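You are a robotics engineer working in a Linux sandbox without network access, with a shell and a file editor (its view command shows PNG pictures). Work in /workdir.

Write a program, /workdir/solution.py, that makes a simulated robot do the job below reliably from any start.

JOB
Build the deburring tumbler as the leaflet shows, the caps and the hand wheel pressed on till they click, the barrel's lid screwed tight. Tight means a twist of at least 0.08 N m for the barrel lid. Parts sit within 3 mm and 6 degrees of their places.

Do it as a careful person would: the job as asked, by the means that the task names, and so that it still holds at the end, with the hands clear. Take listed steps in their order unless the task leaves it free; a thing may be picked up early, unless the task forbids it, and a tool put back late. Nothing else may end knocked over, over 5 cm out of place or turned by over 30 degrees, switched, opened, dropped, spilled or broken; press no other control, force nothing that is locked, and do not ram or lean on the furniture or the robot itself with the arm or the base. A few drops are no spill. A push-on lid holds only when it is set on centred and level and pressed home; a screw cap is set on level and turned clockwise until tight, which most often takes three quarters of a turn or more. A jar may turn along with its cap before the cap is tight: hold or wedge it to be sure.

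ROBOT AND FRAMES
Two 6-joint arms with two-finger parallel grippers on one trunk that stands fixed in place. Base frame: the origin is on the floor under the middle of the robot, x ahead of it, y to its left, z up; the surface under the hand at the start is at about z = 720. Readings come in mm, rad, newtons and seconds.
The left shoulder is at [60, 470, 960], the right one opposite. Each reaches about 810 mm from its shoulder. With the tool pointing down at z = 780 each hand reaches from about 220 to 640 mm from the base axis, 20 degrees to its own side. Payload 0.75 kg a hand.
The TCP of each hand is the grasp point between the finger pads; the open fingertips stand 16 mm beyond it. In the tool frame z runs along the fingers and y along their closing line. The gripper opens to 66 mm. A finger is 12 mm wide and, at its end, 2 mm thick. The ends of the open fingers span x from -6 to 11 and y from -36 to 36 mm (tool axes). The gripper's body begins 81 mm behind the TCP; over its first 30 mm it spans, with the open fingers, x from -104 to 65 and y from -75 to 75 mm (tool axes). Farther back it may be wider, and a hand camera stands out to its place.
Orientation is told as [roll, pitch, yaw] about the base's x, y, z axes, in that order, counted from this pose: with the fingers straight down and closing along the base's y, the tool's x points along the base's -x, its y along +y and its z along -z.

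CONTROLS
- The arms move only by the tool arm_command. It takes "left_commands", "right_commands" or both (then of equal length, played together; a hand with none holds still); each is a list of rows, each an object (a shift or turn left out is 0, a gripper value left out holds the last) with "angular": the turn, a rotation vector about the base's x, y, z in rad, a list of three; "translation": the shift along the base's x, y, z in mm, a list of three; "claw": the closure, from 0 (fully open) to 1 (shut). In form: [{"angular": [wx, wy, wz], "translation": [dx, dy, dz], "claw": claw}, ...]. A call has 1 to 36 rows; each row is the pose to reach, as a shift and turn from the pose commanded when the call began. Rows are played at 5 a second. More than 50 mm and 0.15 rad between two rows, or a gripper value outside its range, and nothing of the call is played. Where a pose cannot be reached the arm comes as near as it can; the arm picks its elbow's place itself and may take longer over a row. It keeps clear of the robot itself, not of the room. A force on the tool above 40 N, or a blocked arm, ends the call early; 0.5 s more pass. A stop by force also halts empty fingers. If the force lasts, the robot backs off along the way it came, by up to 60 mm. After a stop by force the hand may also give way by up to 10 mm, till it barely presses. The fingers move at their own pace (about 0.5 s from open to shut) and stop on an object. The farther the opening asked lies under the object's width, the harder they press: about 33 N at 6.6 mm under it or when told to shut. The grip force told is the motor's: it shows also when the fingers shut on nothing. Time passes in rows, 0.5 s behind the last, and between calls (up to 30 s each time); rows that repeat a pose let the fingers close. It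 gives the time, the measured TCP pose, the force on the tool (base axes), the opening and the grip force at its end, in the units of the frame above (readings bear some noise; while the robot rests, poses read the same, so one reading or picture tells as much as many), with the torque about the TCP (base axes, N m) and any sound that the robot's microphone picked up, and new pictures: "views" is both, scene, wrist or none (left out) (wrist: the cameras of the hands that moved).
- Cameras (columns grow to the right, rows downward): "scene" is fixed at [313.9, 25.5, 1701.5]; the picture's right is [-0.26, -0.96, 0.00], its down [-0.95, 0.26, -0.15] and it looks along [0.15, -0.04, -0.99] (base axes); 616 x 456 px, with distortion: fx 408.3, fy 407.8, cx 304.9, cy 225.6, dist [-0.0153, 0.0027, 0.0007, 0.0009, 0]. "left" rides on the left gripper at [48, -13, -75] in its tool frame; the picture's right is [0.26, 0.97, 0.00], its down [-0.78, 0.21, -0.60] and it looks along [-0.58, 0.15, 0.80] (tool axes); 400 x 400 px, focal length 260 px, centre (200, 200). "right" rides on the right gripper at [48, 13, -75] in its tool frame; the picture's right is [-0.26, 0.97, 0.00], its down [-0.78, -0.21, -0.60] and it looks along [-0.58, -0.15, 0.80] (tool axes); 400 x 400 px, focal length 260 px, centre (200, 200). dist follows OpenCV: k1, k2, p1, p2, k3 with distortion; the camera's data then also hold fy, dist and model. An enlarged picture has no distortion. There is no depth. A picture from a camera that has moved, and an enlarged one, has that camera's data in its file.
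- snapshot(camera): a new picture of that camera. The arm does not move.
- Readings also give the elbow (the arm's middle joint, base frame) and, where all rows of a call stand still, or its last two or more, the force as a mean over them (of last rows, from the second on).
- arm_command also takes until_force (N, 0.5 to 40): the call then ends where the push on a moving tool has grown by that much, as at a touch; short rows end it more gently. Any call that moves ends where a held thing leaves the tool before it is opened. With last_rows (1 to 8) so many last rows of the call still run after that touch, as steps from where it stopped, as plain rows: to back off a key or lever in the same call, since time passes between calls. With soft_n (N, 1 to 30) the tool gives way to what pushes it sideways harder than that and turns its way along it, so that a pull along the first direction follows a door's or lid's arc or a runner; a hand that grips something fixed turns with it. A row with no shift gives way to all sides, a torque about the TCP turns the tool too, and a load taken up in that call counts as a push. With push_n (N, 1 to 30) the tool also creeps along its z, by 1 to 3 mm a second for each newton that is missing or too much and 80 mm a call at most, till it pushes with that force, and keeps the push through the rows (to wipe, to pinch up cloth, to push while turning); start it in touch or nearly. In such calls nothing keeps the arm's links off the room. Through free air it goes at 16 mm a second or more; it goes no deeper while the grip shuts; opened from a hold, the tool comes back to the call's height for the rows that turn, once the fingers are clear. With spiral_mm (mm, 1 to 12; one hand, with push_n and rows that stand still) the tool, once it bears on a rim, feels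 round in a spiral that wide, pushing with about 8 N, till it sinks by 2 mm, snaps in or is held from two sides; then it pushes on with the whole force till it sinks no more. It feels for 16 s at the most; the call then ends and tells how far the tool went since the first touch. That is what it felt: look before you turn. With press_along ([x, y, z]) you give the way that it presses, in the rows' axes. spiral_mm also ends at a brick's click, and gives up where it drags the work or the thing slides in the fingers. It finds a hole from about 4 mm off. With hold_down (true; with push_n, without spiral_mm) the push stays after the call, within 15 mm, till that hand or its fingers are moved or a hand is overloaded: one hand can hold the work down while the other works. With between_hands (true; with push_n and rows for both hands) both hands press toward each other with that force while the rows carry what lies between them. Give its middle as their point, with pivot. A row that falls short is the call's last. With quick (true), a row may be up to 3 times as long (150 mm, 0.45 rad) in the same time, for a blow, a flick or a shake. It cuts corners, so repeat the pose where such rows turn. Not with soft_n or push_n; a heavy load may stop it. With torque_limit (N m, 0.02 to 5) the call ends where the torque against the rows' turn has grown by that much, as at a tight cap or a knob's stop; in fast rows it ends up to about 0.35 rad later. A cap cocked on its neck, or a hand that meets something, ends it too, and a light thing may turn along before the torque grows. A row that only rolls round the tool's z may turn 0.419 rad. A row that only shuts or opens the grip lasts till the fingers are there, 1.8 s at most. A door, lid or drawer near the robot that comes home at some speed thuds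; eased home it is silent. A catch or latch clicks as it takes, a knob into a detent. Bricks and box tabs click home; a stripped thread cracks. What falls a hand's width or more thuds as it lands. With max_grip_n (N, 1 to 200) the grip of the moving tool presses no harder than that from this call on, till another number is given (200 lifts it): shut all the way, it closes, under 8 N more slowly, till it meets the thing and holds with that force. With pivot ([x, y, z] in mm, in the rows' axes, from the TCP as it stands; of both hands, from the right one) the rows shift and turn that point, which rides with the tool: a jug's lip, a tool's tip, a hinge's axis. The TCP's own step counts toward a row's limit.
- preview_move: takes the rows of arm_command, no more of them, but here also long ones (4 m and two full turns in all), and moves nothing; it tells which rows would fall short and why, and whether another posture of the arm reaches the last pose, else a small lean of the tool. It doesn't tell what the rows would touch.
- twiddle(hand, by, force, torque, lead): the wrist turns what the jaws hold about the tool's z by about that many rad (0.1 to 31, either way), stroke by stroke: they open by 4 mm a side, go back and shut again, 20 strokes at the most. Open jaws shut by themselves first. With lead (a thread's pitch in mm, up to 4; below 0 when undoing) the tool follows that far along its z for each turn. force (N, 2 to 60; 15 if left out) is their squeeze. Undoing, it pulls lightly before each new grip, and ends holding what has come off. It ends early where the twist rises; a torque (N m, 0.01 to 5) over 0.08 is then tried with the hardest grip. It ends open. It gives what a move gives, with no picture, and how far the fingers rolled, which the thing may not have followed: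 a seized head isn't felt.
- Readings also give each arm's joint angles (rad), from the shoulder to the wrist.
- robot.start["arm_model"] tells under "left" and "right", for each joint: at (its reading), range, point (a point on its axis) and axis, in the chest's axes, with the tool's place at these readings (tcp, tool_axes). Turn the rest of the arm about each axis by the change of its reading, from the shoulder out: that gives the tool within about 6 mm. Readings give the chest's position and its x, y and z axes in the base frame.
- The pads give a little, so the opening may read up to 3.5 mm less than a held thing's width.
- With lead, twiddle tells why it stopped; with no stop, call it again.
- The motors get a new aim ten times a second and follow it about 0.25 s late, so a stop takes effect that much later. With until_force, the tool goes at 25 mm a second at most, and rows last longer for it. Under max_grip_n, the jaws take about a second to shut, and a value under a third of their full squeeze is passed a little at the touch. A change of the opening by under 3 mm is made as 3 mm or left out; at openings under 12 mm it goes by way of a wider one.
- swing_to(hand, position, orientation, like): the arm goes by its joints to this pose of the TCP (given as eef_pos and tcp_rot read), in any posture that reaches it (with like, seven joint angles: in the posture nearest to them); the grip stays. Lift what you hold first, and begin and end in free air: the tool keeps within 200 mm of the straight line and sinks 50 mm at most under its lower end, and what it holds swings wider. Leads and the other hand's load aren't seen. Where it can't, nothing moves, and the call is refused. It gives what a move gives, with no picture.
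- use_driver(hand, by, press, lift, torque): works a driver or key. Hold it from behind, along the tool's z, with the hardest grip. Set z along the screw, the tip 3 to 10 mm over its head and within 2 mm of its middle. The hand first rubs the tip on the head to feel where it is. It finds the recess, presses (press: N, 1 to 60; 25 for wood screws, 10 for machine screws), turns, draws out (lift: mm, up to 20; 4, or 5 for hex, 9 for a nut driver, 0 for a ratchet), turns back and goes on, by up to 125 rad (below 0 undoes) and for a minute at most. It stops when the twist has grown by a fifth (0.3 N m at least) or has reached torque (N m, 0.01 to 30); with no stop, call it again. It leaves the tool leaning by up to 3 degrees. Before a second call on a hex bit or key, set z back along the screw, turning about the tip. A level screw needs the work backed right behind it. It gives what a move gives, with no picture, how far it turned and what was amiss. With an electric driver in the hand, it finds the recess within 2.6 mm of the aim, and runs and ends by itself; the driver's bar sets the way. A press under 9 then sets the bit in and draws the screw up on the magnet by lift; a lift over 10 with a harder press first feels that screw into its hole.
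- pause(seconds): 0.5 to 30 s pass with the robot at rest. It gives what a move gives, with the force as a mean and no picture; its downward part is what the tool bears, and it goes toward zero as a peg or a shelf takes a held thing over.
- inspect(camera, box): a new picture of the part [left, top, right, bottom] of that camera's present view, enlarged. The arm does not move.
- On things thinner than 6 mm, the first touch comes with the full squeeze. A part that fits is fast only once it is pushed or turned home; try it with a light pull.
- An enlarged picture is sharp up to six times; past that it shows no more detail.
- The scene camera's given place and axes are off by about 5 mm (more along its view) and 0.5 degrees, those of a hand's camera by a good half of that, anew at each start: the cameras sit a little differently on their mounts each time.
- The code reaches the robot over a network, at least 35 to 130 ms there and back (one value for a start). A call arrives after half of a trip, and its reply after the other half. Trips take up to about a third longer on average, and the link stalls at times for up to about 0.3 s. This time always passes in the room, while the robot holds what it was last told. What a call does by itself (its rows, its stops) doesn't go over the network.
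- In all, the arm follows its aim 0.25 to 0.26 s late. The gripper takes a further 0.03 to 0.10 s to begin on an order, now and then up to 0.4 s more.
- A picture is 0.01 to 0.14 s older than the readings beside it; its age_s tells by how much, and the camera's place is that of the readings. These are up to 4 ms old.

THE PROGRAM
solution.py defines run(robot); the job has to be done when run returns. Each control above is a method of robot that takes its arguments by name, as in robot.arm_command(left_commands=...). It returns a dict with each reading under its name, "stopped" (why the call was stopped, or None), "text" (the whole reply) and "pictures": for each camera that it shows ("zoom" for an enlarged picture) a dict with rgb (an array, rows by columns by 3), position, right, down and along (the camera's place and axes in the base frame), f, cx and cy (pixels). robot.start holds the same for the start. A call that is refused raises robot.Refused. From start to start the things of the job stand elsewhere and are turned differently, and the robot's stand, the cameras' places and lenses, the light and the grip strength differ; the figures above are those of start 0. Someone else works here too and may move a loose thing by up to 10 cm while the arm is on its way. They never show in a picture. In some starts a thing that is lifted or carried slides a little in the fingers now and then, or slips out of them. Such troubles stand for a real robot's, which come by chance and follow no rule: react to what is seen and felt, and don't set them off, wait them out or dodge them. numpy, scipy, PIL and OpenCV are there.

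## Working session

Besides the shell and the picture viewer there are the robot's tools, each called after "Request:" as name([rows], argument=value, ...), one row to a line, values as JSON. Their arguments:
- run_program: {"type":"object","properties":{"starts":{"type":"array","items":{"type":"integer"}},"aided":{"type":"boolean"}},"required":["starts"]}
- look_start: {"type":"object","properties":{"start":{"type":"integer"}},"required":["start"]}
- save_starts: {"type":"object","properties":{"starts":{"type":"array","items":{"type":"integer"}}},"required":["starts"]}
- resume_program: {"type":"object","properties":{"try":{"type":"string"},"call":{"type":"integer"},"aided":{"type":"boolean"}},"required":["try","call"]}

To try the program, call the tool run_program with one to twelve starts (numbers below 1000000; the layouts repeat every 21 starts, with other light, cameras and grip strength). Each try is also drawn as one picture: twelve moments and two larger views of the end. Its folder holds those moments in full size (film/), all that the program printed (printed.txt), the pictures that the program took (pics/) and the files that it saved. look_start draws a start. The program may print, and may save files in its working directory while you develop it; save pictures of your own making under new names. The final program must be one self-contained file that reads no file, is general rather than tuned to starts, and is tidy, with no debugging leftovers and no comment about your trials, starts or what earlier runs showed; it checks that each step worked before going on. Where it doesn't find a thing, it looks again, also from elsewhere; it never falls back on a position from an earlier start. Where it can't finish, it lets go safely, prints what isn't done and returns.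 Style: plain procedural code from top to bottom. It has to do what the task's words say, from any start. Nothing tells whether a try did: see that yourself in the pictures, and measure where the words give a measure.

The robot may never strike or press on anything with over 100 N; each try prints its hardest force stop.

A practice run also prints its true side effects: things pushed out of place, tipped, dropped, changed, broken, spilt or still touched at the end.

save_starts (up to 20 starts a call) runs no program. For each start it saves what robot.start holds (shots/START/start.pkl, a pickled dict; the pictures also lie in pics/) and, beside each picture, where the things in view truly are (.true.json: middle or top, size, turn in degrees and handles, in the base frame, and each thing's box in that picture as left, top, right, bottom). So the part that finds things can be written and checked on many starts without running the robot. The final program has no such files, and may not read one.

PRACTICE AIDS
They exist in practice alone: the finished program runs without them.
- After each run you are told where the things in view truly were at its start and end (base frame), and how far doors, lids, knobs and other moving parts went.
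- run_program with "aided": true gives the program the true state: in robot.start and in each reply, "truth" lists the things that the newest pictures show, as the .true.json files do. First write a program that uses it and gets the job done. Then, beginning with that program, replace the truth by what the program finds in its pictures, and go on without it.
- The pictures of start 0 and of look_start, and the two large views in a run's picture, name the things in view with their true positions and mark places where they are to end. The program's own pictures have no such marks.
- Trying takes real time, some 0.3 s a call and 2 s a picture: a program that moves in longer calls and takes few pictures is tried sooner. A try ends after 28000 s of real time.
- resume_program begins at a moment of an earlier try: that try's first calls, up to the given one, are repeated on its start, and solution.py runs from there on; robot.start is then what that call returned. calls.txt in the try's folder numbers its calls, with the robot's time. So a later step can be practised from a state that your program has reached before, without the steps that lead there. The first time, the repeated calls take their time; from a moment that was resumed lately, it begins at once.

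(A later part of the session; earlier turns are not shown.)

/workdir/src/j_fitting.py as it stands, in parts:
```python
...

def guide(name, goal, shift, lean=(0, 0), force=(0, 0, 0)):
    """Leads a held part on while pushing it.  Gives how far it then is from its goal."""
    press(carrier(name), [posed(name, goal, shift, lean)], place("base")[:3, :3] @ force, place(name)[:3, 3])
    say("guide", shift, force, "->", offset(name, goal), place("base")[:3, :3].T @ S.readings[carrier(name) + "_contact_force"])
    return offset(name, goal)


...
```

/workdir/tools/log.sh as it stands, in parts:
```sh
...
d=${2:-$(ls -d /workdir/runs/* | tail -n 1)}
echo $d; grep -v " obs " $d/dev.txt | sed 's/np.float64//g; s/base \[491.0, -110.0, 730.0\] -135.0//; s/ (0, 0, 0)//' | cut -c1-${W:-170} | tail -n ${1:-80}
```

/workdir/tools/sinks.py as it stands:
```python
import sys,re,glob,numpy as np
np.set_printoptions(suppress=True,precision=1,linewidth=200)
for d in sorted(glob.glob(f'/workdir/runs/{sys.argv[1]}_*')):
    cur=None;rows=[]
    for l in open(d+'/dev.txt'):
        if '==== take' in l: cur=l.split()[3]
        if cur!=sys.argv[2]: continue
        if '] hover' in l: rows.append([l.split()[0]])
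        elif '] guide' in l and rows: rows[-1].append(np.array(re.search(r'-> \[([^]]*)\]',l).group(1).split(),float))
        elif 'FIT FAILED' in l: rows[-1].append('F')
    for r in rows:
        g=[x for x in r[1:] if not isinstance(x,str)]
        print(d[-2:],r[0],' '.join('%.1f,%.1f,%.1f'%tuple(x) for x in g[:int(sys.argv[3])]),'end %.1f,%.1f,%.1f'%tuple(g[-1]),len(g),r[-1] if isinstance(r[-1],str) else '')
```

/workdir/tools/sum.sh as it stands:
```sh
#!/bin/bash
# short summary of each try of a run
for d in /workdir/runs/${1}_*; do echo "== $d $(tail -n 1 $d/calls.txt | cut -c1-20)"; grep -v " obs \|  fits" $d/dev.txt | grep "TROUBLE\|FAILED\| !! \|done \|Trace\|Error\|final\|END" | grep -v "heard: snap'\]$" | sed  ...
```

Request:
run_program(starts=[35,36,37,38,39,40], aided=true)

```text
start 35: the program ran to its end; ended at 1141 s after 821 calls; force stops 0; side effects: none; picture: runs/039_start35/film.png
truly, at the start (base frame, mm): chip pan middle [439.0, 1.0, 730.0], turned -129.0 degrees; bearing block middle [672.0, 88.0, 743.0], turned -160.0 degrees; bearing block middle [484.0, 90.0, 743.0], turned -134.0 degrees; bearing block middle [573.0, 155.0, 743.0], turned -111.0 degrees; bearing block middle [559.0, 90.0, 743.0], turned -162.0 degrees; drive roller middle [538.0, -209.0, 740.0], turned 141.0 degrees; idle roller middle [584.0, -232.0, 740.0], turned 141.0 degrees; tumbler barrel middle [622.0, -43.0, 769.0], turned 39.0 degrees; bearing cap middle [236.0, -149.0, 726.0], turned -137.0 degrees; bearing cap middle [321.0, -87.0, 726.0], turned -105.0 degrees; bearing cap middle [320.0, -194.0, 726.0], turned -144.0 degrees; bearing cap middle [372.0, -167.0, 726.0], turned -158.0 degrees; hand wheel middle [377.0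, -254.0, 729.0], turned 35.0 degrees; barrel lid middle [439.0, -348.0, 727.0], turned 54.0 degrees; tumbler base middle [491.0, -110.0, 730.0], turned -135.0 degrees; roller rest middle [564.0, -216.0, 731.0], turned -129.0 degrees
truly, at the end (base frame, mm): chip pan middle [490.0, -110.0, 740.0], turned -135.0 degrees; bearing block middle [557.0, -74.0, 753.0], turned -135.0 degrees; bearing block middle [527.0, -44.0, 753.0], turned -135.0 degrees; bearing block middle [455.0, -176.0, 753.0], turned -135.0 degrees; bearing block middle [425.0, -146.0, 753.0], turned -135.0 degrees; drive roller middle [468.0, -103.0, 767.0], turned 135.0 degrees; idle roller middle [506.0, -125.0, 767.0], turned -45.0 degrees; tumbler barrel middle [494.0, -107.0, 797.0], turned -46.0 degrees; bearing cap middle [425.0, -146.0, 773.0], turned 45.0 degrees; bearing cap middle [455.0, -176.0, 773.0], turned -135.0 degrees; bearing cap middle [527.0, -44.0, 773.0], turned -135.0 degrees; bearing cap middle [557.0, -74.0, 773.0], turned -135.0 degrees; hand wheel middle [405.0, -166.0, 767.0], turned 135.0 degrees; barrel lid middle [526.0, -75.0, 797.0], turned 135.0 degrees; roller rest middle [564.0, -216.0, 731.0], turned -129.0 degrees; leaflet middle [696.0, -328.0, 853.0], turned -133.0 degrees
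The tumbler is built.

start 36: the program ran to its end; ended at 1131 s after 867 calls; force stops 0; side effects: none; picture: runs/039_start36/film.png
truly, at the start (base frame, mm): chip pan middle [448.0, 50.0, 730.0], turned -133.0 degrees; bearing block middle [658.0, 114.0, 743.0], turned -159.0 degrees; bearing block middle [516.0, 139.0, 743.0], turned -152.0 degrees; bearing block middle [555.0, 107.0, 743.0], turned -126.0 degrees; bearing block middle [619.0, 1.0, 743.0], turned -169.0 degrees; drive roller middle [620.0, -142.0, 740.0], turned 150.0 degrees; idle roller middle [668.0, -158.0, 740.0], turned 150.0 degrees; tumbler barrel middle [677.0, 37.0, 769.0], turned 36.0 degrees; bearing cap middle [263.0, -153.0, 726.0], turned -122.0 degrees; bearing cap middle [297.0, -108.0, 726.0], turned -104.0 degrees; bearing cap middle [284.0, -255.0, 726.0], turned -166.0 degrees; bearing cap middle [388.0, -74.0, 726.0], turned -145.0 degrees; hand wheel middle [383.0, -236.0, 729.0], turned 75.0 degrees; barrel lid middle [539.0, -292.0, 727.0], turned 20.0 degrees; tumbler base middle [491.0, -110.0, 730.0], turned -135.0 degrees; roller rest middle [646.0, -145.0, 731.0], turned -120.0 degrees
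truly, at the end (base frame, mm): chip pan middle [490.0, -110.0, 740.0], turned -135.0 degrees; bearing block middle [527.0, -44.0, 753.0], turned -135.0 degrees; bearing block middle [455.0, -176.0, 753.0], turned -135.0 degrees; bearing block middle [425.0, -146.0, 753.0], turned -135.0 degrees; bearing block middle [557.0, -74.0, 753.0], turned -135.0 degrees; drive roller middle [468.0, -103.0, 767.0], turned 135.0 degrees; idle roller middle [507.0, -124.0, 767.0], turned -45.0 degrees; tumbler barrel middle [494.0, -107.0, 797.0], turned 135.0 degrees; bearing cap middle [455.0, -176.0, 773.0], turned -135.0 degrees; bearing cap middle [425.0, -146.0, 773.0], turned -135.0 degrees; bearing cap middle [557.0, -74.0, 773.0], turned 45.0 degrees; bearing cap middle [527.0, -44.0, 773.0], turned -135.0 degrees; hand wheel middle [405.0, -166.0, 767.0], turned 135.0 degrees; barrel lid middle [526.0, -75.0, 797.0], turned 135.0 degrees; leaflet middle [710.0, -328.0, 853.0], turned -135.0 degrees; tumbler base middle [491.0, -110.0, 730.0], turned -135.0 degrees
The tumbler is built.

start 37: the program ran to its end; ended at 1016 s after 762 calls; force stops 0; side effects: none; picture: runs/039_start37/film.png
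truly, at the start (base frame, mm): chip pan middle [357.0, -49.0, 730.0], turned -131.0 degrees; bearing block middle [478.0, 65.0, 743.0], turned -102.0 degrees; bearing block middle [530.0, 81.0, 743.0], turned -106.0 degrees; bearing block middle [499.0, 129.0, 743.0], turned -141.0 degrees; bearing block middle [520.0, 33.0, 743.0], turned -128.0 degrees; drive roller middle [534.0, -203.0, 740.0], turned 131.0 degrees; idle roller middle [575.0, -234.0, 740.0], turned 131.0 degrees; tumbler barrel middle [604.0, -3.0, 769.0], turned 53.0 degrees; bearing cap middle [259.0, -235.0, 726.0], turned -139.0 degrees; bearing cap middle [280.0, -142.0, 726.0], turned -147.0 degrees; bearing cap middle [324.0, -195.0, 726.0], turned -128.0 degrees; bearing cap middle [379.0, -173.0, 726.0], turned -160.0 degrees; hand wheel middle [376.0, -258.0, 729.0], turned 25.0 degrees; barrel lid middle [452.0, -305.0, 727.0], turned 30.0 degrees; roller rest middle [558.0, -214.0, 731.0], turned -139.0 degrees; tumbler base middle [491.0, -110.0, 730.0], turned -135.0 degrees
truly, at the end (base frame, mm): chip pan middle [491.0, -109.0, 740.0], turned -135.0 degrees; bearing block middle [527.0, -44.0, 753.0], turned -135.0 degrees; bearing block middle [456.0, -176.0, 753.0], turned -135.0 degrees; bearing block middle [557.0, -74.0, 753.0], turned -135.0 degrees; bearing block middle [425.0, -146.0, 753.0], turned -135.0 degrees; drive roller middle [468.0, -102.0, 767.0], turned 135.0 degrees; idle roller middle [507.0, -125.0, 767.0], turned 135.0 degrees; tumbler barrel middle [495.0, -106.0, 797.0], turned 135.0 degrees; bearing cap middle [456.0, -176.0, 773.0], turned -135.0 degrees; bearing cap middle [425.0, -146.0, 773.0], turned -135.0 degrees; bearing cap middle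 [527.0, -44.0, 773.0], turned -135.0 degrees; bearing cap middle [557.0, -74.0, 773.0], turned -135.0 degrees; hand wheel middle [405.0, -165.0, 767.0], turned 135.0 degrees; barrel lid middle [527.0, -74.0, 797.0], turned 135.0 degrees; roller rest middle [559.0, -215.0, 731.0], turned -139.0 degrees; leaflet middle [691.0, -339.0, 853.0], turned -135.0 degrees
The tumbler is built.

start 38: the program ran to its end; ended at 1087 s after 820 calls; force stops 0; side effects: none; picture: runs/039_start38/film.png
truly, at the start (base frame, mm): chip pan middle [438.0, 22.0, 730.0], turned -114.0 degrees; bearing block middle [586.0, 151.0, 743.0], turned -158.0 degrees; bearing block middle [486.0, 101.0, 743.0], turned -139.0 degrees; bearing block middle [526.0, 114.0, 743.0], turned -104.0 degrees; bearing block middle [583.0, 73.0, 743.0], turned -141.0 degrees; drive roller middle [597.0, -151.0, 740.0], turned 128.0 degrees; idle roller middle [637.0, -183.0, 740.0], turned 128.0 degrees; tumbler barrel middle [636.0, 11.0, 769.0], turned 45.0 degrees; bearing cap middle [228.0, -154.0, 726.0], turned -116.0 degrees; bearing cap middle [318.0, -100.0, 726.0], turned -130.0 degrees; bearing cap middle [326.0, -245.0, 726.0], turned -143.0 degrees; bearing cap middle [303.0, -154.0, 726.0], turned 180.0 degrees; hand wheel middle [498.0, -258.0, 729.0], turned 27.0 degrees; barrel lid middle [466.0, -349.0, 727.0], turned 23.0 degrees; leaflet middle [715.0, -311.0, 853.0], turned -134.0 degrees; tumbler base middle [491.0, -110.0, 730.0], turned -135.0 degrees
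truly, at the end (base frame, mm): chip pan middle [490.0, -110.0, 740.0], turned -135.0 degrees; bearing block middle [455.0, -176.0, 753.0], turned -135.0 degrees; bearing block middle [557.0, -74.0, 753.0], turned -135.0 degrees; bearing block middle [527.0, -44.0, 753.0], turned -135.0 degrees; bearing block middle [425.0, -146.0, 753.0], turned -135.0 degrees; drive roller middle [468.0, -103.0, 767.0], turned 135.0 degrees; idle roller middle [506.0, -125.0, 767.0], turned -45.0 degrees; tumbler barrel middle [494.0, -107.0, 798.0], turned 135.0 degrees; bearing cap middle [425.0, -146.0, 773.0], turned 45.0 degrees; bearing cap middle [455.0, -176.0, 773.0], turned -135.0 degrees; bearing cap middle [557.0, -74.0, 773.0], turned -135.0 degrees; bearing cap middle [527.0, -44.0, 773.0], turned -135.0 degrees; hand wheel middle [405.0, -166.0, 767.0], turned 135.0 degrees; barrel lid middle [525.0, -75.0, 797.0], turned 135.0 degrees; tumbler base middle [491.0, -110.0, 730.0], turned -135.0 degrees; leaflet middle [715.0, -311.0, 853.0], turned -134.0 degrees
The tumbler is built.

start 39: the program ran to its end; ended at 1093 s after 837 calls; force stops 0; side effects: none; picture: runs/039_start39/film.png
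truly, at the start (base frame, mm): chip pan middle [407.0, -1.0, 730.0], turned -132.0 degrees; bearing block middle [530.0, 148.0, 743.0], turned -132.0 degrees; bearing block middle [589.0, -32.0, 743.0], turned -138.0 degrees; bearing block middle [539.0, 89.0, 743.0], turned -132.0 degrees; bearing block middle [583.0, 59.0, 743.0], turned -100.0 degrees; drive roller middle [537.0, -222.0, 740.0], turned 121.0 degrees; idle roller middle [573.0, -259.0, 740.0], turned 121.0 degrees; tumbler barrel middle [646.0, 36.0, 769.0], turned 49.0 degrees; bearing cap middle [256.0, -142.0, 726.0], turned -159.0 degrees; bearing cap middle [324.0, -65.0, 726.0], turned -102.0 degrees; bearing cap middle [303.0, -174.0, 726.0], turned -138.0 degrees; bearing cap middle [318.0, -126.0, 726.0], turned -133.0 degrees; hand wheel middle [413.0, -221.0, 729.0], turned 29.0 degrees; barrel lid middle [356.0, -247.0, 727.0], turned 50.0 degrees; roller rest middle [559.0, -237.0, 731.0], turned -149.0 degrees; leaflet middle [710.0, -328.0, 853.0], turned -135.0 degrees
truly, at the end (base frame, mm): chip pan middle [491.0, -110.0, 740.0], turned -135.0 degrees; bearing block middle [557.0, -74.0, 753.0], turned -135.0 degrees; bearing block middle [425.0, -146.0, 753.0], turned -135.0 degrees; bearing block middle [455.0, -176.0, 753.0], turned -135.0 degrees; bearing block middle [527.0, -44.0, 753.0], turned -135.0 degrees; drive roller middle [468.0, -102.0, 767.0], turned 135.0 degrees; idle roller middle [507.0, -125.0, 767.0], turned 135.0 degrees; tumbler barrel middle [495.0, -107.0, 797.0], turned 135.0 degrees; bearing cap middle [455.0, -176.0, 773.0], turned 45.0 degrees; bearing cap middle [425.0, -146.0, 773.0], turned -135.0 degrees; bearing cap middle [557.0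, -74.0, 773.0], turned 45.0 degrees; bearing cap middle [527.0, -44.0, 773.0], turned -135.0 degrees; hand wheel middle [405.0, -166.0, 767.0], turned 135.0 degrees; barrel lid middle [526.0, -75.0, 797.0], turned 135.0 degrees; roller rest middle [560.0, -238.0, 731.0], turned -149.0 degrees; leaflet middle [710.0, -328.0, 853.0], turned -135.0 degrees
Trouble: the cap 2 does not go into its place
The tumbler is built.

start 40: the program ran to its end; ended at 900 s after 672 calls; force stops 0; side effects: none; picture: runs/039_start40/film.png
truly, at the start (base frame, mm): chip pan middle [387.0, -37.0, 730.0], turned -126.0 degrees; bearing block middle [570.0, 142.0, 743.0], turned -109.0 degrees; bearing block middle [621.0, 43.0, 743.0], turned -113.0 degrees; bearing block middle [526.0, 19.0, 743.0], turned -115.0 degrees; bearing block middle [464.0, 44.0, 743.0], turned -141.0 degrees; drive roller middle [537.0, -221.0, 740.0], turned 136.0 degrees; idle roller middle [581.0, -248.0, 740.0], turned 136.0 degrees; tumbler barrel middle [650.0, -119.0, 769.0], turned 59.0 degrees; bearing cap middle [264.0, -249.0, 726.0], turned -147.0 degrees; bearing cap middle [313.0, -125.0, 726.0], turned -119.0 degrees; bearing cap middle [303.0, -205.0, 726.0], turned -146.0 degrees; bearing cap middle [345.0, -174.0, 726.0], turned -145.0 degrees; hand wheel middle [396.0, -208.0, 729.0], turned 43.0 degrees; barrel lid middle [381.0, -295.0, 727.0], turned 42.0 degrees; tumbler base middle [491.0, -110.0, 730.0], turned -135.0 degrees; roller rest middle [563.0, -230.0, 731.0], turned -134.0 degrees
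truly, at the end (base frame, mm): chip pan middle [490.0, -110.0, 740.0], turned -135.0 degrees; bearing block middle [455.0, -176.0, 753.0], turned -135.0 degrees; bearing block middle [527.0, -44.0, 753.0], turned -135.0 degrees; bearing block middle [425.0, -146.0, 753.0], turned -135.0 degrees; bearing block middle [557.0, -74.0, 753.0], turned -135.0 degrees; drive roller middle [468.0, -103.0, 767.0], turned -45.0 degrees; idle roller middle [505.0, -126.0, 767.0], turned 135.0 degrees; tumbler barrel middle [494.0, -107.0, 798.0], turned -45.0 degrees; bearing cap middle [527.0, -44.0, 773.0], turned 45.0 degrees; bearing cap middle [425.0, -146.0, 773.0], turned -135.0 degrees; bearing cap middle [455.0, -176.0, 773.0], turned -135.0 degrees; bearing cap middle [557.0, -74.0, 773.0], turned -135.0 degrees; hand wheel middle [405.0, -166.0, 767.0], turned 135.0 degrees; barrel lid middle [526.0, -76.0, 798.0], turned 135.0 degrees; roller rest middle [563.0, -230.0, 731.0], turned -134.0 degrees; tumbler base middle [491.0, -110.0, 730.0], turned -135.0 degrees
The tumbler is built.
```

```bash
cd /workdir && W=170 tools/sum.sh 039 10; python3 tools/sinks.py 039 block 3
```

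```text
== /workdir/runs/039_start35 821 1140.6 s arm_com
[536] done wheel [ 99.  -21.2  47. ] yaw 135.0 tilt 90 
[581] done barrel [-7.8  0.7 77. ] yaw 137.0 tilt 90 
[743] final height 85.16695216685825 True
[748] done lid [-48.8   0.7  77. ] yaw 133.0 tilt 91 
[821] END 53.554812447
== /workdir/runs/039_start36 867 1131.0 s arm_com
[179] FIT FAILED block 4
[301] FIT FAILED block 2
[428] FIT FAILED cap 3
[446] FIT FAILED cap 3
[626] done wheel [ 98.3 -20.5  47. ] yaw 135.0 tilt 90 
[670] done barrel [-6.4  0.7 77. ] yaw -45.0 tilt 90 
[850] final height 85.28387539581712 True
[857] done lid [-49.5   0.   77. ] yaw 135.0 tilt 90 
[867] END 52.293730339
== /workdir/runs/039_start37 762 1016.1 s arm_com
[532] done wheel [ 99.  -21.2  47. ] yaw 135.0 tilt 90 
[577] done barrel [-5.7  0.  77. ] yaw -45.0 tilt 90 
[745] final height 85.38234038580644 True
[752] done lid [-50.9   0.   77. ] yaw 135.0 tilt 90 
[762] END 48.238542457
== /workdir/runs/039_start38 820 1086.5 s arm_com
[153] FIT FAILED block 1
[590] done wheel [ 99.7 -20.5  47. ] yaw 135.0 tilt 90 
[634] done barrel [-5.7  0.  77. ] yaw -45.0 tilt 90 
[804] final height 85.32279218609474 True
[810] done lid [-48.8  -0.7  77. ] yaw 135.0 tilt 90 
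[820] END 51.840417995
== /workdir/runs/039_start39 837 1093.0 s arm_com
[384] FIT FAILED cap 2
[397] FIT FAILED cap 2
[414] FIT FAILED cap 2
[416] TROUBLE the cap 2 does not go into its place
[590] done wheel [ 99.7 -21.9  47. ] yaw 135.0 tilt 90 
[640] done barrel [-7.1  0.  77. ] yaw -46.0 tilt 90 
[820] final height 85.53056480816893 True
[827] done lid [-49.5   0.   77. ] yaw 135.0 tilt 90 
[837] END 50.177906922
== /workdir/runs/039_start40 672 900.1 s arm_comm
[477] done wheel [ 99.7 -21.9  47. ] yaw -46.0 tilt 90 
[502] done barrel [-6.4 -0.7 77. ] yaw 135.0 tilt 90 
[658] final height 85.2838356581027 True
[662] done lid [-48.8   0.7  78. ] yaw 135.0 tilt 90 
[672] END 41.371804917
35 [120] 1.4,1.8,14.0 0.1,2.5,10.5 0.1,-0.1,10.5 end -0.8,0.4,-1.1 6 
35 [173] 3.9,-3.6,12.8 -0.2,-4.0,10.7 -0.8,0.4,11.0 end -0.4,0.2,-0.4 6 
35 [228] -2.6,2.6,12.6 0.5,3.0,12.1 2.2,0.6,12.8 end 1.0,-0.6,-0.7 6 
35 [276] -2.1,-3.6,13.3 0.2,-3.1,11.6 0.8,-2.7,12.0 end 1.0,-0.0,-0.5 6 
36 [119] 2.6,3.1,13.5 -0.2,2.7,10.4 -0.7,2.8,11.7 end 0.2,-1.1,-1.0 6 
36 [172] 4.1,-3.5,13.1 -0.5,-3.6,10.6 -3.1,1.6,12.6 end -3.8,1.2,9.2 5 F
36 [186] 4.0,-2.8,13.2 -0.6,-2.6,10.9 -0.8,0.5,10.5 end -0.6,-0.5,-0.9 6 
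36 [241] -3.4,2.5,14.0 1.1,3.2,12.2 1.4,-1.7,12.6 end 0.3,-0.6,-1.0 6 
36 [295] -3.0,-2.9,12.1 0.9,-4.9,12.1 2.1,0.7,12.0 end -1.9,1.8,8.5 5 F
36 [312] -3.2,-3.9,14.2 0.8,-4.2,12.4 0.6,-2.6,11.8 end 0.7,-0.2,-0.9 6 
37 [104] -0.6,2.7,13.9 -0.4,3.6,10.3 -0.7,2.7,11.2 end -0.7,-0.4,-0.7 6 
37 [159] 2.8,-1.2,13.1 0.0,-3.2,11.4 -0.6,-0.1,11.0 end -0.1,-0.1,-0.3 6 
37 [190] -2.4,2.3,11.7 0.8,1.9,12.1 1.1,1.1,12.1 end 0.8,-0.5,-0.4 6 
37 [240] -2.1,-2.8,14.1 0.5,-3.2,11.9 0.8,0.2,12.0 end 0.7,-0.3,-0.8 6 
38 [143] 3.4,3.4,12.6 -0.3,3.2,12.0 -1.3,3.3,12.4 end -2.6,2.2,10.2 5 F
38 [160] 1.9,2.7,11.8 0.2,2.9,11.0 -1.1,-0.1,10.6 end 0.4,-0.2,0.3 6 
38 [212] 4.2,-3.4,12.5 0.4,-2.7,11.3 -0.1,0.0,10.1 end 0.1,-0.4,-0.5 6 
38 [265] -2.1,4.3,13.2 1.7,3.6,12.7 1.6,-0.9,12.3 end -0.1,-0.2,-0.2 6 
38 [321] -2.4,-3.5,12.8 0.9,-3.6,12.4 1.2,0.0,12.6 end -0.5,-0.3,-0.2 6 
39 [97] 3.4,4.2,13.6 -0.1,2.6,11.1 -0.3,-0.3,10.3 end -0.0,-0.1,-0.4 6 
39 [154] 2.5,-2.3,14.2 0.0,-2.4,10.1 0.1,0.6,9.4 end 0.3,0.3,-0.6 6 
39 [211] -5.1,3.9,15.2 0.9,3.8,12.1 0.7,-0.5,12.4 end 0.8,0.1,-0.5 6 
39 [263] -2.4,-3.6,12.7 1.3,-3.7,12.4 1.1,0.8,12.5 end 0.3,-0.2,-0.8 6 
40 [90] 3.3,3.0,13.2 -0.2,3.3,11.1 -0.6,0.1,11.0 end 0.7,-0.2,0.3 6 
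40 [142] 3.7,-3.1,13.1 -0.7,-3.7,11.6 -0.8,-1.2,11.2 end 0.2,-1.6,-0.1 6 
40 [196] -2.7,3.9,13.0 1.1,2.3,11.9 2.1,-1.3,11.9 end 0.2,-0.4,-0.9 6 
40 [225] -3.5,-4.4,13.7 0.8,-2.9,12.6 1.0,-0.8,12.1 end -0.2,-0.2,-0.2 6 
```

```bash
cd /workdir && f(){ grep -v " obs " runs/$1/dev.txt | awk -F'[][]' -v a=$2 -v b=$3 '$2>=a && $2<=b' | sed 's/np.float64//g; s/base \[491.0, -110.0, 730.0\] -135.0//; s/ (0, 0, 0)//' | cut -c1-170; }; f 039_start39 360 470; echo; f 039_start36 412 462
```

```text
[367] hold cap 2 True [ 1.16  0.05 -1.49 -0.    0.13 -0.01]
[369] hold cap 2 True [ 0.81  0.07 -1.18 -0.04 -0.82  0.  ]
[371] hold cap 2 True [ 0.69  0.06 -1.09 -0.06 -1.16 -0.05]
[372] hover [ 0.31 -3.14 15.44]
[373] guide [ 0.  -3.  11.3] -> [-1.58 -2.52 12.5 ] [10.8  1.6  2.2]
[377] poise [ 0.76 -3.4   8.85]
[378] guide [0.  1.8 9.8] -> [ 0.43 -0.03 10.24] [-19.28  -2.39  -4.5 ]
[383] poise [0.04 0.95 8.  ]
[384] guide [0, (2.0), 6] -> [-1.1   2.54  9.35] [12.09  0.05  4.7 ]
[384] FIT FAILED cap 2
[388] hold cap 2 True [ 0.65  0.06 -1.1  -0.09  1.44 -0.04]
[390] hold cap 2 True [ 0.52  0.06 -0.88 -0.09  1.36 -0.06]
[392] hover [-1.05 -2.91 16.41]
[393] guide [ 0.  -3.  11.3] -> [ 0.47 -3.24 10.84] [-3.39 -0.46  4.7 ]
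[394] poise [ 1.01 -3.16  8.96]
[395] guide [0.  1.8 9.8] -> [0.18 0.28 8.37] [15.42 -0.56  2.2 ]
[396] poise [0.01 1.66 9.06]
[397] guide [0, (2.0), 6] -> [-1.21  2.81  9.16] [14.08 -0.78  4.3 ]
[397] FIT FAILED cap 2
[401] hold cap 2 True [ 0.41  0.05 -0.73 -0.1   1.25 -0.07]
[403] hold cap 2 True [ 0.37  0.04 -0.64 -0.07  1.2  -0.09]
[405] hover [-0.12 -3.2  16.83]
[406] guide [ 0.  -3.  11.3] -> [ 0.43 -2.44 10.53] [ 2.76 -0.18  1.9 ]
[410] poise [ 0.68 -3.06  8.64]
[411] guide [0.  1.8 9.8] -> [0.27 0.09 9.04] [2.4  0.31 1.6 ]
[413] poise [0.19 1.18 9.45]
[414] guide [0, (2.0), 6] -> [-1.26  2.1   8.94] [-0.07 -0.21  2.4 ]
[414] FIT FAILED cap 2
[416] TROUBLE the cap 2 does not go into its place
[421] hold cap 2 True [ 0.11  0.04 -0.4  -0.06  1.08 -0.1 ]
[423] hold cap 2 True [ 0.28  0.02 -0.16 -0.04  1.85 -0.1 ]
[434] in place cap 4 0.8777075840043784 0.23 [-72.62  21.23  47.07   0.12  -0.24   0.05]
[434] in place drive 0.655927595545398 0.04 [  -0.03  -20.93   47.29 -127.09   -0.11 -127.37]
[440] survey [] [('barrel', '[-211.91    6.77   -0.01    0.08    0.04  -71.14]'), ('wheel', '[ 134.11   23.24   -0.      0.      0.02 -163.4 ]'), ('lid', '[ 193.63    1.4
[440] checkpoint 08cap_440
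[440] ==== take cap 2 right False 30 2.5 [ 133.32 -111.84    0.07    0.01   -0.      1.8 ]
[452] hold cap 2 True [-1.39 -0.03  0.27  0.   -0.75 -0.  ]
[454] hold cap 2 True [-1.46 -0.02  0.1  -0.02 -1.36  0.01]
[456] hold cap 2 True [-1.48  0.01 -0.15 -0.02  0.49 -0.02]
[459] hover [-0.67 -2.43 16.5 ]
[460] guide [ 0.  -3.  11.3] -> [ 0.81 -3.06 12.11] [-0.35 -0.5   2.2 ]
[463] poise [ 0.41 -2.66 10.11]
[464] guide [0.  1.8 9.8] -> [0.68 0.09 8.51] [-13.08  -0.62  -3.9 ]
[466] poise [-0.04  1.12  9.41]
[467] guide [0, (2.0), 6] -> [1.18 0.48 4.44] [ 6.3 -1.   1.4]
[468] guide [0, (1.0), 3] -> [1.32 0.21 2.07] [ 6.93 -0.21  3.  ]
[469] guide [0.  0.  3.5] -> [1.19 0.19 1.93] [0.77 0.64 1.8 ]

[415] hold cap 3 True [ 0.76 -0.03 -0.7   0.05  0.95 -0.09]
[417] hold cap 3 True [ 0.75 -0.04 -0.91  0.05  0.66 -0.09]
[419] hold cap 3 True [ 0.83 -0.05 -0.94  0.06  0.74 -0.11]
[420] hover [-0.16 -3.14 16.59]
[421] guide [ 0.  -3.  11.3] -> [ 1.29 -2.6   9.93] [13.86 -0.07  1.5 ]
[423] poise [ 0.39 -2.75  9.07]
[424] guide [0.  1.8 9.8] -> [0.13 0.3  8.87] [-8.98 -0.45 -5.3 ]
[427] poise [-0.02  1.14  9.38]
[428] guide [0, (2.0), 6] -> [-2.43  1.21  8.57] [ 3.39 -1.43  1.6 ]
[428] FIT FAILED cap 3
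[432] hold cap 3 True [ 0.81 -0.04 -1.    0.05  0.67 -0.11]
[434] hold cap 3 True [ 0.9  -0.04 -1.01  0.06  0.84 -0.14]
[437] hover [-0.8  -3.43 16.19]
[438] guide [ 0.  -3.  11.3] -> [ 2.25 -3.59  7.51] [16.19 -0.16  2.  ]
[439] poise [-0.43 -2.6   9.87]
[440] guide [0.  1.8 9.8] -> [-0.08  0.26  9.99] [-9.62 -0.66 -3.  ]
[445] poise [0.1  0.72 9.72]
[446] guide [0, (2.0), 6] -> [-3.25  2.01  9.02] [-5.73  0.52  5.3 ]
[446] FIT FAILED cap 3
[450] hold cap 3 True [ 0.88 -0.03 -1.08  0.04  0.69 -0.15]
[452] hold cap 3 True [ 0.92 -0.02 -1.07  0.05  0.75 -0.18]
[457] hover [-0.1  -2.84 15.58]
[458] guide [ 0.  -3.  11.3] -> [ 2.12 -3.35  8.84] [15.84 -0.08  2.3 ]
[459] poise [-0.08 -3.82  9.13]
[460] guide [0.  1.8 9.8] -> [-2.12  0.65 10.88] [ 3.46 -0.23 -1.7 ]
```

```bash
cd /workdir && for s in 35 36 37 38 39 40; do echo == $s; grep "\] held\|\] barrel\|\] lean" runs/039_start$s/dev.txt | sed 's/TRUE tumbler barrel//; s/base \[.*//; s/yaw.*tilt//; s/array//g' | awk '{printf "%s%s", $0, (NR%2?"   | ":"\n")}' | tr -s ' ' | cut -c1-200; echo; done | head -90
```

```text
== 35
[12] barrel [-144.34 53.95 20. ] 3500 1.6645806986065796 | [621] barrel [-1.99 0.64 0.76] [-7.8 0.7 77. ] 90 
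[625] held [ 0.03 -0.27 1.53] [-5.7 0. 79. ] 90 | [640] held [-0.12 -0.8 1.58] [-4.9 -0.7 79. ] 90 
[648] held [-0.95 -0.26 2.67] [-5.7 0. 80. ] 90 | [656] held [ 0.14 -0.66 1.45] [-4.9 0.7 80. ] 90 
[664] held [ 0.89 -0.17 3.37] [-4.2 0. 81. ] 90 | [672] held [ 0.99 -0.29 2.49] [-4.2 0. 81. ] 90 
[679] held [0.28 0.72 3.13] [-4.9 0.7 82. ] 91 | [686] held [-0.39 0.37 2.37] [-4.9 0.7 81. ] 91 
[696] held [ 0.13 -0.54 0.37] [-4.2 0. 79. ] 90 | [705] held [ 0.25 -0.74 3.07] [-4.9 -0.7 82. ] 90 
[715] held [ 0.4 -0.94 2.03] [-4.2 0. 81. ] 90 | [723] held [ 0.1 -1.11 1.7 ] [-4.9 -0.7 80. ] 90 
[730] held [-0.11 0.38 1.98] [-4.9 0.7 81. ] 90 | [738] held [0.22 0.07 2.24] [-4.2 0. 81. ] 90 
[744] held [ 0.8 -0.72 1.77] [-3.5 -0.7 80. ] 90 | [755] lean [([-0. , 0.4, 0.1]), ([ 0.4, -0.9, 0.3]), ([0.3, 0.3, 0.2]), ([ 0.5, -0.5, -0. ])]
[757] barrel [ 0.8 -2.48 1.94] [-4.9 -0.7 78. ] 91 | [769] held [0.99 0.06 0.36] [-4.2 0. 78. ] 90 
[780] lean [([0.2, 0.3, 0.1]), ([ 0.4, -0.8, 0.3]), ([0.4, 0.2, 0.2]), ([ 0.7, -1. , -0.1])] | [782] barrel [1.75 0.14 0.15] [-4.2 0. 77. ] 90 
[789] held [ 0.28 -0.44 1.97] [-4.9 -0.7 80. ] 90 | [799] lean [([0.4, 0.3, 0.1]), ([ 0.4, -1.1, 0.2]), ([0.5, 0.2, 0.2]), ([ 0.6, -0.9, 0. ])]
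[801] barrel [1.61 0.11 0.35] [-4.2 0. 77. ] 90 | [808] held [-0.53 -0.63 2.52] [-6.4 -0.7 80. ] 90 
[818] lean [([0.3, 0.3, 0.1]), ([ 0.4, -0.8, 0.3]), ([0.4, 0.2, 0.2]), ([ 0.7, -0.9, -0.1])] | [820] barrel [1.11 0.13 0.55] [-4.2 0. 77. ] 90 

== 36
[12] barrel [-232.52 34.1 20. ] 3525 1.5971354197746805 | [710] barrel [-0.06 0.8 0.71] [-6.4 0.7 77. ] 90 
[716] held [ 0.11 -0.89 3.18] [-6.4 -0.7 80. ] 90 | [734] held [-1.19 -0.86 0.4 ] [-5.7 0. 77. ] 90 
[741] held [-0.57 -1.17 1.64] [-5.7 0. 78. ] 90 | [751] held [-1.32 -0.33 1.35] [-6.4 0.7 78. ] 90 
[761] held [ 0.15 -2. 0.64] [-4.9 -0.7 77. ] 90 | [770] held [-0.38 -0.79 2.16] [-4.9 0.7 79. ] 90 
[780] held [-0.14 -0.52 1.98] [-4.9 0.7 78. ] 90 | [788] held [-0.52 0.62 2.31] [-5.7 1.4 79. ] 90 
[795] held [-0.66 0.37 2.68] [-5.7 1.4 79. ] 91 | [805] held [-0.15 0.28 1.2 ] [-5.7 1.4 78. ] 90 
[814] held [0.97 0.55 3.21] [-4.2 1.4 80. ] 90 | [824] held [-0.37 -0.42 0.54] [-4.9 0.7 78. ] 90 
[834] held [ 0.17 -0.97 1.55] [-4.2 0. 78. ] 90 | [844] held [-0.55 -0.78 0.87] [-5.7 0. 78. ] 90 
[853] held [ 0.06 -1.53 2.16] [-4.9 0.7 79. ] 90 | [864] lean [([0.1, 0.4, 0.1]), ([ 0. , -0.5, -0.1]), ([0.3, 0.3, 0.2]), ([ 0.4, -0.6, 0.1])]
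[866] barrel [0.85 0.3 0.58] [-4.2 0. 77. ] 90 | 

== 37
[12] barrel [-168.08 10.37 20. ] 4334 1.7065288945770762 | [615] barrel [0.33 0.1 0.65] [-5.7 0. 77. ] 90 
[623] held [0. 0.4 2.18] [-5.7 0. 79. ] 90 | [634] held [ 0.36 -0.52 0.5 ] [-5.7 0. 78. ] 90 
[643] held [0.09 0.25 1.84] [-5.7 0. 80. ] 89 | [651] held [-0.19 0.2 2.59] [-6.4 0.7 80. ] 90 
[660] held [ 0.5 -0.48 1.78] [-5.7 0. 79. ] 90 | [670] held [-0.09 1.43 3.24] [-5.7 1.4 81. ] 90 
[680] held [ 1.33 -1.4 0.44] [-4.9 -0.7 78. ] 90 | [690] held [ 0.71 -0.85 0.16] [-4.9 -0.7 78. ] 90 
[697] held [-0. 0.18 1.1 ] [-5.7 0. 80. ] 89 | [706] held [-0.22 0.19 2.07] [-5.7 0. 80. ] 90 
[716] held [-0.45 -1.25 -0.28] [-6.4 -0.7 78. ] 90 | [723] held [-0.31 -1.08 1.98] [-6.4 -0.7 80. ] 90 
[731] held [-0.02 -0.55 1.55] [-6.4 -0.7 80. ] 90 | [740] held [-0.31 -0.06 1.73] [-5.7 0. 80. ] 90 
[748] held [ 0.36 -0.25 1.38] [-5.7 0. 79. ] 90 | [759] lean [([0. , 0.3, 0. ]), ([ 0.4, -0.5, -0.3]), ([0.1, 0.2, 0.1]), ([-0. , -0.7, -0.1])]
[761] barrel [ 0.04 -0.07 0.79] [-5.7 0. 77. ] 90 | 

== 38
[12] barrel [-185.9 25.28 20. ] 3573 1.7783531694691619 | [671] barrel [-0.22 -0.26 0.35] [-5.7 0. 77. ] 90 
[679] held [-0.77 0. 2. ] [-5.7 0. 80. ] 90 | [692] held [0. 0.14 1.85] [-4.9 0.7 79. ] 90 
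[699] held [0.18 0.63 2.01] [-4.9 2.1 80. ] 89 | [708] held [ 0.07 -0.21 0.99] [-4.9 0.7 78. ] 90 
[715] held [-0.06 0.57 2.34] [-5.7 1.4 80. ] 90 | [725] held [0.08 1.47 3.48] [-4.9 2.1 81. ] 90 
[734] held [1.06 0.04 2.94] [-4.2 1.4 81. ] 90 | [741] held [-0.03 -0.1 1.95] [-4.9 0.7 80. ] 90 
[749] held [0.5 0.84 1.98] [-4.2 1.4 80. ] 90 | [759] held [ 0.67 -1.32 -0.9 ] [-3.5 -0.7 77. ] 90 
[769] held [-0.79 0.35 0.36] [-6.4 0.7 79. ] 90 | [779] held [ 0.02 -0.64 -0.01] [-5.7 0. 78. ] 90 
[789] held [-0.25 1.03 1.53] [-5.7 1.4 80. ] 90 | [799] held [ 0.21 -0.85 0.48] [-4.2 0. 79. ] 90 
[806] held [ 0.89 -0.37 1.33] [-4.2 0. 80. ] 90 | [817] lean [([0.4, 0.4, 0.2]), ([ 0.2, -0.3, -0. ]), ([0.5, 0.3, 0.3]), ([ 0.6, -0.6, -0.4])]
[819] barrel [ 1.07 -0.25 0.47] [-4.2 0. 78. ] 90 | 

== 39
[12] barrel [-216.76 12.63 20.01] 3297 1.6689314754075952 | [678] barrel [-0.8 -0.31 0.72] [-7.1 0. 77. ] 90 
[684] held [-0.69 -0.04 1.62] [-6.4 0.7 78. ] 90 | [702] held [-0. -0.17 1.21] [-5.7 -1.4 79. ] 90 
[712] held [-0.24 1.03 0.04] [-6.4 0.7 78. ] 90 | [719] held [-0.35 0.76 1.73] [-6.4 0.7 80. ] 89 
[729] held [ 0.03 -0.21 0.71] [-5.7 -1.4 79. ] 90 | [739] held [-0.24 0.14 3.87] [-5.7 0. 81. ] 90 
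[749] held [ 0.51 -0.45 1.21] [-5.7 -1.4 79. ] 90 | [757] held [-0.55 0.02 2.83] [-6.4 -0.7 81. ] 90 
[767] held [-0.37 -0.53 1.07] [-6.4 -0.7 79. ] 90 | [775] held [-0.6 0.5 1.37] [-7.1 0. 80. ] 90 
[785] held [-0.23 0.54 2. ] [-5.7 0. 80. ] 89 | [795] held [-1.13 2.51 4.65] [-7.1 1.4 83. ] 89 
[805] held [ 0.49 -0.66 0.75] [-5.7 -1.4 79. ] 90 | [815] held [-0.35 -0. 0.61] [-6.4 -0.7 79. ] 90 
[823] held [0.77 0.4 5.07] [-4.9 0.7 83. ] 90 | [834] lean [([0.2, 0.2, 0.1]), ([ 0.3, -1. , -0.2]), ([0.4, 0.3, 0.2]), ([ 0.3, -0.6, -0.1])]
[836] barrel [ 0.29 -0.03 0.18] [-4.9 0.7 77. ] 90 | 

== 40
[12] barrel [-112.57 127.35 20. ] 3756 1.3612149806214273 | [540] barrel [-0.79 -0.48 0.73] [-6.4 -0.7 77. ] 90 
[545] held [-0.06 -0.98 1.41] [-4.9 -0.7 78. ] 90 | [559] held [-1.26 0.26 2.67] [-4.9 2.1 78. ] 90 
[569] held [-1.39 -0.41 2.85] [-4.9 2.1 79. ] 90 | [579] held [-1.23 0.64 2.57] [-4.9 2.1 79. ] 91 
[586] held [-0.99 -0.01 2.87] [-4.9 2.1 79. ] 90 | [593] held [-1. 0.09 2.79] [-4.9 2.1 79. ] 90 
[600] held [-0.62 -0.05 2.56] [-4.2 1.4 80. ] 90 | [607] held [-0.91 -0.16 2.51] [-4.9 2.1 80. ] 90 
[617] held [-1.29 -0.27 2.78] [-4.9 2.1 79. ] 90 | [625] held [-0.83 -0. 2.08] [-4.9 2.1 79. ] 90 
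[632] held [-0.27 -0.64 2.05] [-4.2 1.4 79. ] 90 | [639] held [-0.92 -0.54 2.72] [-4.2 1.4 80. ] 90 
[646] held [ 0.17 -0.86 1.88] [-4.2 1.4 79. ] 90 | [653] held [ 0.09 -1.23 1.82] [-3.5 0.7 79. ] 90 
[658] held [-0.05 -0.44 1.95] [-3.5 2.1 79. ] 90 | [669] lean [([-0. , 0.3, 0. ]), ([-0.1, -0.6, -0.1]), ([0.2, 0.4, 0.3]), ([ 0.3, -0.7, -0.3])]
[671] barrel [ 1.33 -0.17 1.02] [-4.2 0. 78. ] 90 | 
```

```bash
cd /workdir && sed -n 85,143p src/b_shapes.py; python3 tools/sinks.py 039 cap 3; python3 tools/sinks.py 037 cap 3 | grep -v "^3[14] \[\([89]..\|1...\)\]"
```

```text
def roller_shape(end):
    """The axis is z, from the short end to the end given."""
    parts = [(9, -46, 46), (12.5, -49, -46), (12.5, 46, 49), (5, -63.3, 63.3), (4, -81, end)]
    edges = [disc(12.5, -49, -46), disc(12.5, 46, 49), disc(5, -63.3, 63.3), disc(4, -81, end, 2.5)]
    tubes = [(9, -46, 46, 0.5), (5, -63.3, -49, 0.4), (5, 49, 63.3, 0.4), (4, -81, -63.3, 0.4), (4, 63.3, end, 0.4)]
    return make_shape(edges, [drum(*part) for part in parts], tubes)


def barrel_shape(wall=82.0, shoulder=85.0, flat=25.0, neck=13.0, top=96.6):
    edges = [circle(28, 0.5, (1, 0), (0, -1)), circle(28, wall, (1, 0), (0.7, 0.7)),
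             circle(flat, shoulder, (0.7, 0.7), (0, 1), 0.6), circle(neck, top, (1, 0), (0, 1))]
    return make_shape(edges, [np.vstack([drum(28, 0, wall), drum(flat, 0, shoulder)]), drum(neck, shoulder, top)],
                      [(28, 1, wall, 1.0), (neck, shoulder, top, 1.0)], "yellow", 0.5)


def wheel_shape(rim=19.4, hub=8.0, under=6.0):
    return make_shape([disc(rim, under, 17.9), circle(hub, 0, (1, 0), (0, -1))], [drum(20, under, 18), drum(hub, 0, under)],
                      [(rim, under, 18, 1.0), (hub, 0, under, 1.0)], "black", 0.3, 0.4)


def lid_shape(rim=16.45, top=13.9):
    return make_shape([disc(rim, 0, top)], [drum(16.5, 0, 14)], [(rim, 0, top, 1.0)], "black", 0.4)


def pan_shape(length=51.3, width=28.4, top=19.4):
    edges = [rectangle([0, 0, top], length, width, Z, trim=4), rectangle([0, 0, 0.5], length, width, -Z, weight=0.3, trim=4)]
    return make_shape(edges, tray((length, width), (length - 3, width - 3), 1.5, top), crease=0.1)


@lru_cache(maxsize=None)
def finger_shape(width):
    """Both fingers in the tool's frame."""
    edges, bodies = [], []
    for side in (-1, 1):
        spots = np.array([[-1.3, 0, 16], [9.17, 0.31, 16], [-24.3, 6.22, -50], [17.81, 21.99, -30], [9.17, 0, 16],
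                          [-1.3, 0.5, 16], [-12, 22, -30], [32, 6, -46], [20, 26, -50], [-14, 26, -50]])
        spots[:, 1] = side * (spots[:, 1] + width / 2 + 0.14)
        bodies.append(spots)
        edges += [line(spots[0], spots[4], -side * Y, Z), line(spots[0], spots[2], -side * Y, -X),
                  line(spots[1], spots[3], X, side * Y)]
    return make_shape(edges, bodies)


HAND = make_shape([], [corners([-22, -60, -73], [24, 60, -50]), corners([-24, -76, -97], [26, 76, -73]),
                       corners([-106, -26, -137], [-24, 26, -95]), corners([47, -22, -93], [66, 22, -71]),
                       corners([-32, -30, -220], [28, 30, -97])])
SOCKETS = [(-72.0, 21.0), (-72.0, -21.0), (72.0, 21.0), (72.0, -21.0)]
BASE = make_shape(
    [rectangle([0, 0, 20], 87.9, 55.9, Z), rectangle([0, 0, 0], 88, 56, -Z, weight=0.3), uprights(87.9, 55.9, 0, 20),
     rectangle([0, 0, 20], 52.7, 29.7, Z, -1, trim=4)]
    + [rectangle([x, y, 20], 8.55, 12.55, Z, -1, trim=1.5) for x, y in SOCKETS],
    tray((88, 56), (52.7, 29.7), 10, 20), tint="blue")
REST = make_shape([], [corners([x - 5, -45, 0], [x + 5, 45, 22]) for x in (-57, 57)] + [corners([-62, -45, 0], [62, 45, 3])])
TRUNK = make_shape([], [corners([-150, -560, -400], [177, 560, -130])])
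LEAFLET = make_shape([], [np.array([[x, y, z] for x in (-210, 210) for y, z in ((0, 0), (150, 265), (193, 0))], float)])
SHAPES = {"base": BASE, "pan": pan_shape(), "block": block_shape(), "drive": roller_shape(103),
          "idle": roller_shape(81), "cap": cap_shape(), "wheel": wheel_shape(), "barrel": barrel_shape(),
          "lid": lid_shape()}
35 [358] 1.1,3.0,8.2 -0.1,-0.7,11.1 0.3,-0.9,6.7 end 0.4,0.2,0.3 9 
35 [391] 1.1,-3.0,10.2 0.3,0.7,10.0 0.2,0.2,4.8 end -0.6,0.3,2.7 7 
35 [435] 0.8,2.5,10.9 -0.2,-0.9,9.7 -0.8,-0.7,6.9 end -0.8,0.3,-0.4 8 
35 [468] 0.1,-3.8,11.3 -0.6,0.3,9.6 -1.3,0.9,6.4 end -0.2,0.3,0.8 8 
36 [390] -0.1,3.2,10.1 0.8,-0.3,6.3 0.0,-0.7,6.6 end -0.2,-0.4,0.6 8 
36 [420] 1.3,-2.6,9.9 0.1,0.3,8.9 -2.4,1.2,8.6 end -2.4,1.2,8.6 3 F
36 [437] 2.2,-3.6,7.5 -0.1,0.3,10.0 -3.2,2.0,9.0 end -3.2,2.0,9.0 3 F
36 [457] 2.1,-3.4,8.8 -2.1,0.7,10.9 -1.2,0.7,5.6 end 0.2,-0.2,-0.1 9 
36 [514] -0.4,2.6,10.3 -0.0,-0.4,8.7 0.2,-0.9,6.2 end -0.5,0.3,-0.7 9 
36 [551] -0.4,-3.4,10.6 -0.4,0.5,10.1 -0.7,0.9,5.2 end -0.3,-0.0,-0.1 8 
37 [323] 2.5,2.9,7.6 3.7,-1.1,7.5 1.3,-0.9,5.4 end -0.0,-0.3,0.2 8 
37 [360] 0.0,-2.9,10.8 0.7,0.3,8.9 0.5,0.9,5.4 end -0.1,0.0,0.1 8 
37 [422] -0.5,2.6,11.1 0.3,-1.3,8.5 1.6,-1.1,4.6 end -1.3,0.3,-0.8 8 
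37 [461] 0.1,-3.1,11.4 1.4,0.4,8.0 1.5,1.0,4.7 end -0.5,0.5,-0.4 7 
38 [403] 0.5,3.1,11.2 1.0,-0.9,8.7 1.1,-1.1,5.4 end -0.2,-0.4,-0.1 7 
38 [435] 0.9,-3.2,9.4 0.8,0.2,8.5 0.3,0.8,5.8 end -0.6,0.5,0.9 8 
38 [466] 0.7,2.5,11.4 1.4,-1.0,8.3 0.8,-1.0,5.8 end -1.3,0.3,-0.3 9 
38 [523] 1.4,-2.8,9.5 0.1,1.5,9.0 -0.1,1.2,6.3 end -1.5,0.2,-0.2 8 
39 [342] -1.0,4.2,13.0 -0.1,-0.8,9.9 -0.0,-0.9,6.4 end -0.6,0.5,-0.1 8 
39 [372] -1.6,-2.5,12.5 0.4,-0.0,10.2 -1.1,2.5,9.3 end -1.1,2.5,9.3 3 F
39 [392] 0.5,-3.2,10.8 0.2,0.3,8.4 -1.2,2.8,9.2 end -1.2,2.8,9.2 3 F
39 [405] 0.4,-2.4,10.5 0.3,0.1,9.0 -1.3,2.1,8.9 end -1.3,2.1,8.9 3 F
39 [459] 0.8,-3.1,12.1 0.7,0.1,8.5 1.2,0.5,4.4 end -0.1,-0.1,0.4 6 
39 [492] -1.4,3.5,11.6 0.2,-1.5,9.1 0.8,-2.0,6.1 end -0.5,0.6,0.3 9 
39 [521] 0.6,-3.4,10.7 0.9,-0.2,8.9 -1.0,0.8,6.0 end -0.9,0.3,0.0 9 
40 [314] 0.7,2.6,10.6 0.8,-1.0,9.7 -0.1,-1.0,6.6 end -0.6,-0.3,-1.2 10 
40 [348] -1.3,-3.4,13.3 0.6,-0.5,9.8 0.8,0.3,5.3 end 0.5,0.1,0.4 9 
40 [383] 0.6,2.1,11.8 -0.1,-0.9,9.3 0.7,-1.4,6.3 end -0.3,-0.5,-0.1 8 
40 [412] -0.1,-3.1,12.2 0.2,0.3,9.0 0.1,0.5,6.4 end -0.8,-0.1,0.2 7 
23 [381] 0.6,2.1,11.9 0.9,-0.7,9.1 0.3,-1.1,5.7 end -1.2,0.8,2.0 7 
23 [422] 0.6,-1.9,12.4 0.6,1.0,9.1 0.5,0.6,6.3 end 0.3,0.6,0.9 9 
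23 [465] -0.1,3.5,12.9 1.1,-0.4,9.5 1.4,-1.4,6.3 end -1.1,0.3,0.5 9 
23 [502] 2.0,-2.5,10.5 -0.7,0.7,9.7 -1.0,1.6,7.2 end -0.9,0.7,0.6 7 
26 [414] 0.4,3.2,6.9 -0.0,-0.8,8.9 -1.6,-0.8,5.1 end -1.0,-0.4,-0.2 8 
26 [453] 1.9,-3.6,8.9 -1.0,2.1,12.8 -2.5,2.3,8.8 end -2.5,2.3,8.8 3 F
26 [472] -0.5,-3.5,9.6 0.3,-0.2,7.9 -1.9,0.7,6.2 end -0.7,0.0,-0.1 7 
26 [508] 0.2,2.8,10.7 -0.6,-0.9,9.7 0.3,-0.8,5.2 end -0.4,-0.4,0.0 7 
26 [538] 1.0,-2.3,11.2 0.7,0.5,9.6 -1.6,1.0,6.0 end -0.7,0.4,-0.2 8 
28 [336] 0.6,2.1,11.4 -0.1,-0.6,8.8 0.2,-1.1,6.0 end -0.7,-0.3,-1.1 8 
28 [366] -0.2,-2.8,11.0 0.1,-0.0,9.3 -0.2,0.9,5.2 end -1.1,0.2,0.2 8 
28 [406] -0.3,2.9,12.3 -0.1,-0.6,8.8 0.4,-1.4,5.6 end -1.1,-0.1,0.5 7 
28 [438] 1.1,-3.4,11.7 0.0,0.1,9.7 -0.0,0.8,6.2 end -0.7,0.3,0.2 8 
29 [465] -0.4,3.5,11.6 -0.2,-0.2,9.3 -0.0,-0.7,6.1 end -0.7,-0.1,0.7 7 
29 [502] -1.5,-2.3,13.3 -0.1,0.6,9.6 -1.6,0.8,6.6 end -0.1,0.7,0.4 10 
29 [541] 1.5,2.4,9.8 0.2,0.4,8.9 0.1,-0.1,5.9 end -0.8,0.6,0.7 7 
29 [579] -0.9,-2.3,11.3 -0.2,0.6,8.5 0.0,2.0,6.5 end -0.1,0.6,0.8 9 
31 [399] -0.4,3.2,10.1 -0.3,-1.0,9.6 0.9,-1.2,6.5 end -0.6,-0.0,0.3 9 
31 [430] 0.1,-2.5,11.8 0.3,-0.3,9.8 -0.3,0.7,5.8 end -0.4,0.3,0.0 7 
31 [467] -1.3,3.8,12.7 -0.8,-0.7,9.8 0.1,-1.0,6.0 end -0.4,0.2,0.0 7 
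31 [500] -0.0,-2.9,11.1 -0.7,-0.1,9.7 0.6,1.2,5.8 end -0.4,0.2,1.1 7 
32 [506] -0.3,3.4,10.0 -0.0,-0.5,8.0 -0.8,-1.2,6.2 end -0.2,-0.1,0.2 8 
32 [543] 0.5,-2.8,10.5 -1.1,-0.2,9.9 -0.1,0.6,5.2 end -0.5,0.5,0.4 8 
32 [596] 0.9,3.1,10.6 0.0,-0.8,8.6 1.4,-1.4,5.3 end -1.8,-0.1,0.5 7 
32 [626] -1.7,-3.1,12.3 0.0,0.2,9.4 0.3,1.2,6.0 end -1.3,0.4,0.9 7 
33 [476] -0.8,2.3,9.5 -0.9,-0.3,9.1 -1.6,-1.3,6.0 end -0.9,0.3,0.8 9 
33 [511] -1.1,-2.4,11.1 -1.8,-0.0,11.7 -1.0,1.1,4.9 end 0.1,1.1,0.5 9 
33 [554] -1.4,3.5,11.7 -1.1,-0.4,9.2 -1.1,-1.6,5.8 end -1.3,-0.1,0.7 7 
33 [594] -0.1,-2.6,10.5 -0.0,0.6,9.6 -1.3,0.8,5.7 end -0.8,0.6,0.8 7 
34 [361] -0.1,2.5,11.9 1.2,-0.6,8.3 0.0,-1.1,5.1 end -0.5,-0.7,-0.1 7 
34 [397] 0.1,-2.4,10.7 0.7,-0.1,9.3 -0.3,0.3,5.5 end -0.2,-0.2,0.4 8 
34 [436] 0.0,3.7,10.8 1.1,-1.3,9.0 0.2,-1.0,5.4 end -1.1,0.5,1.0 7 
34 [484] 1.4,-2.7,10.3 -0.3,0.0,9.3 -0.4,1.1,6.5 end -0.7,0.4,1.0 6 
```

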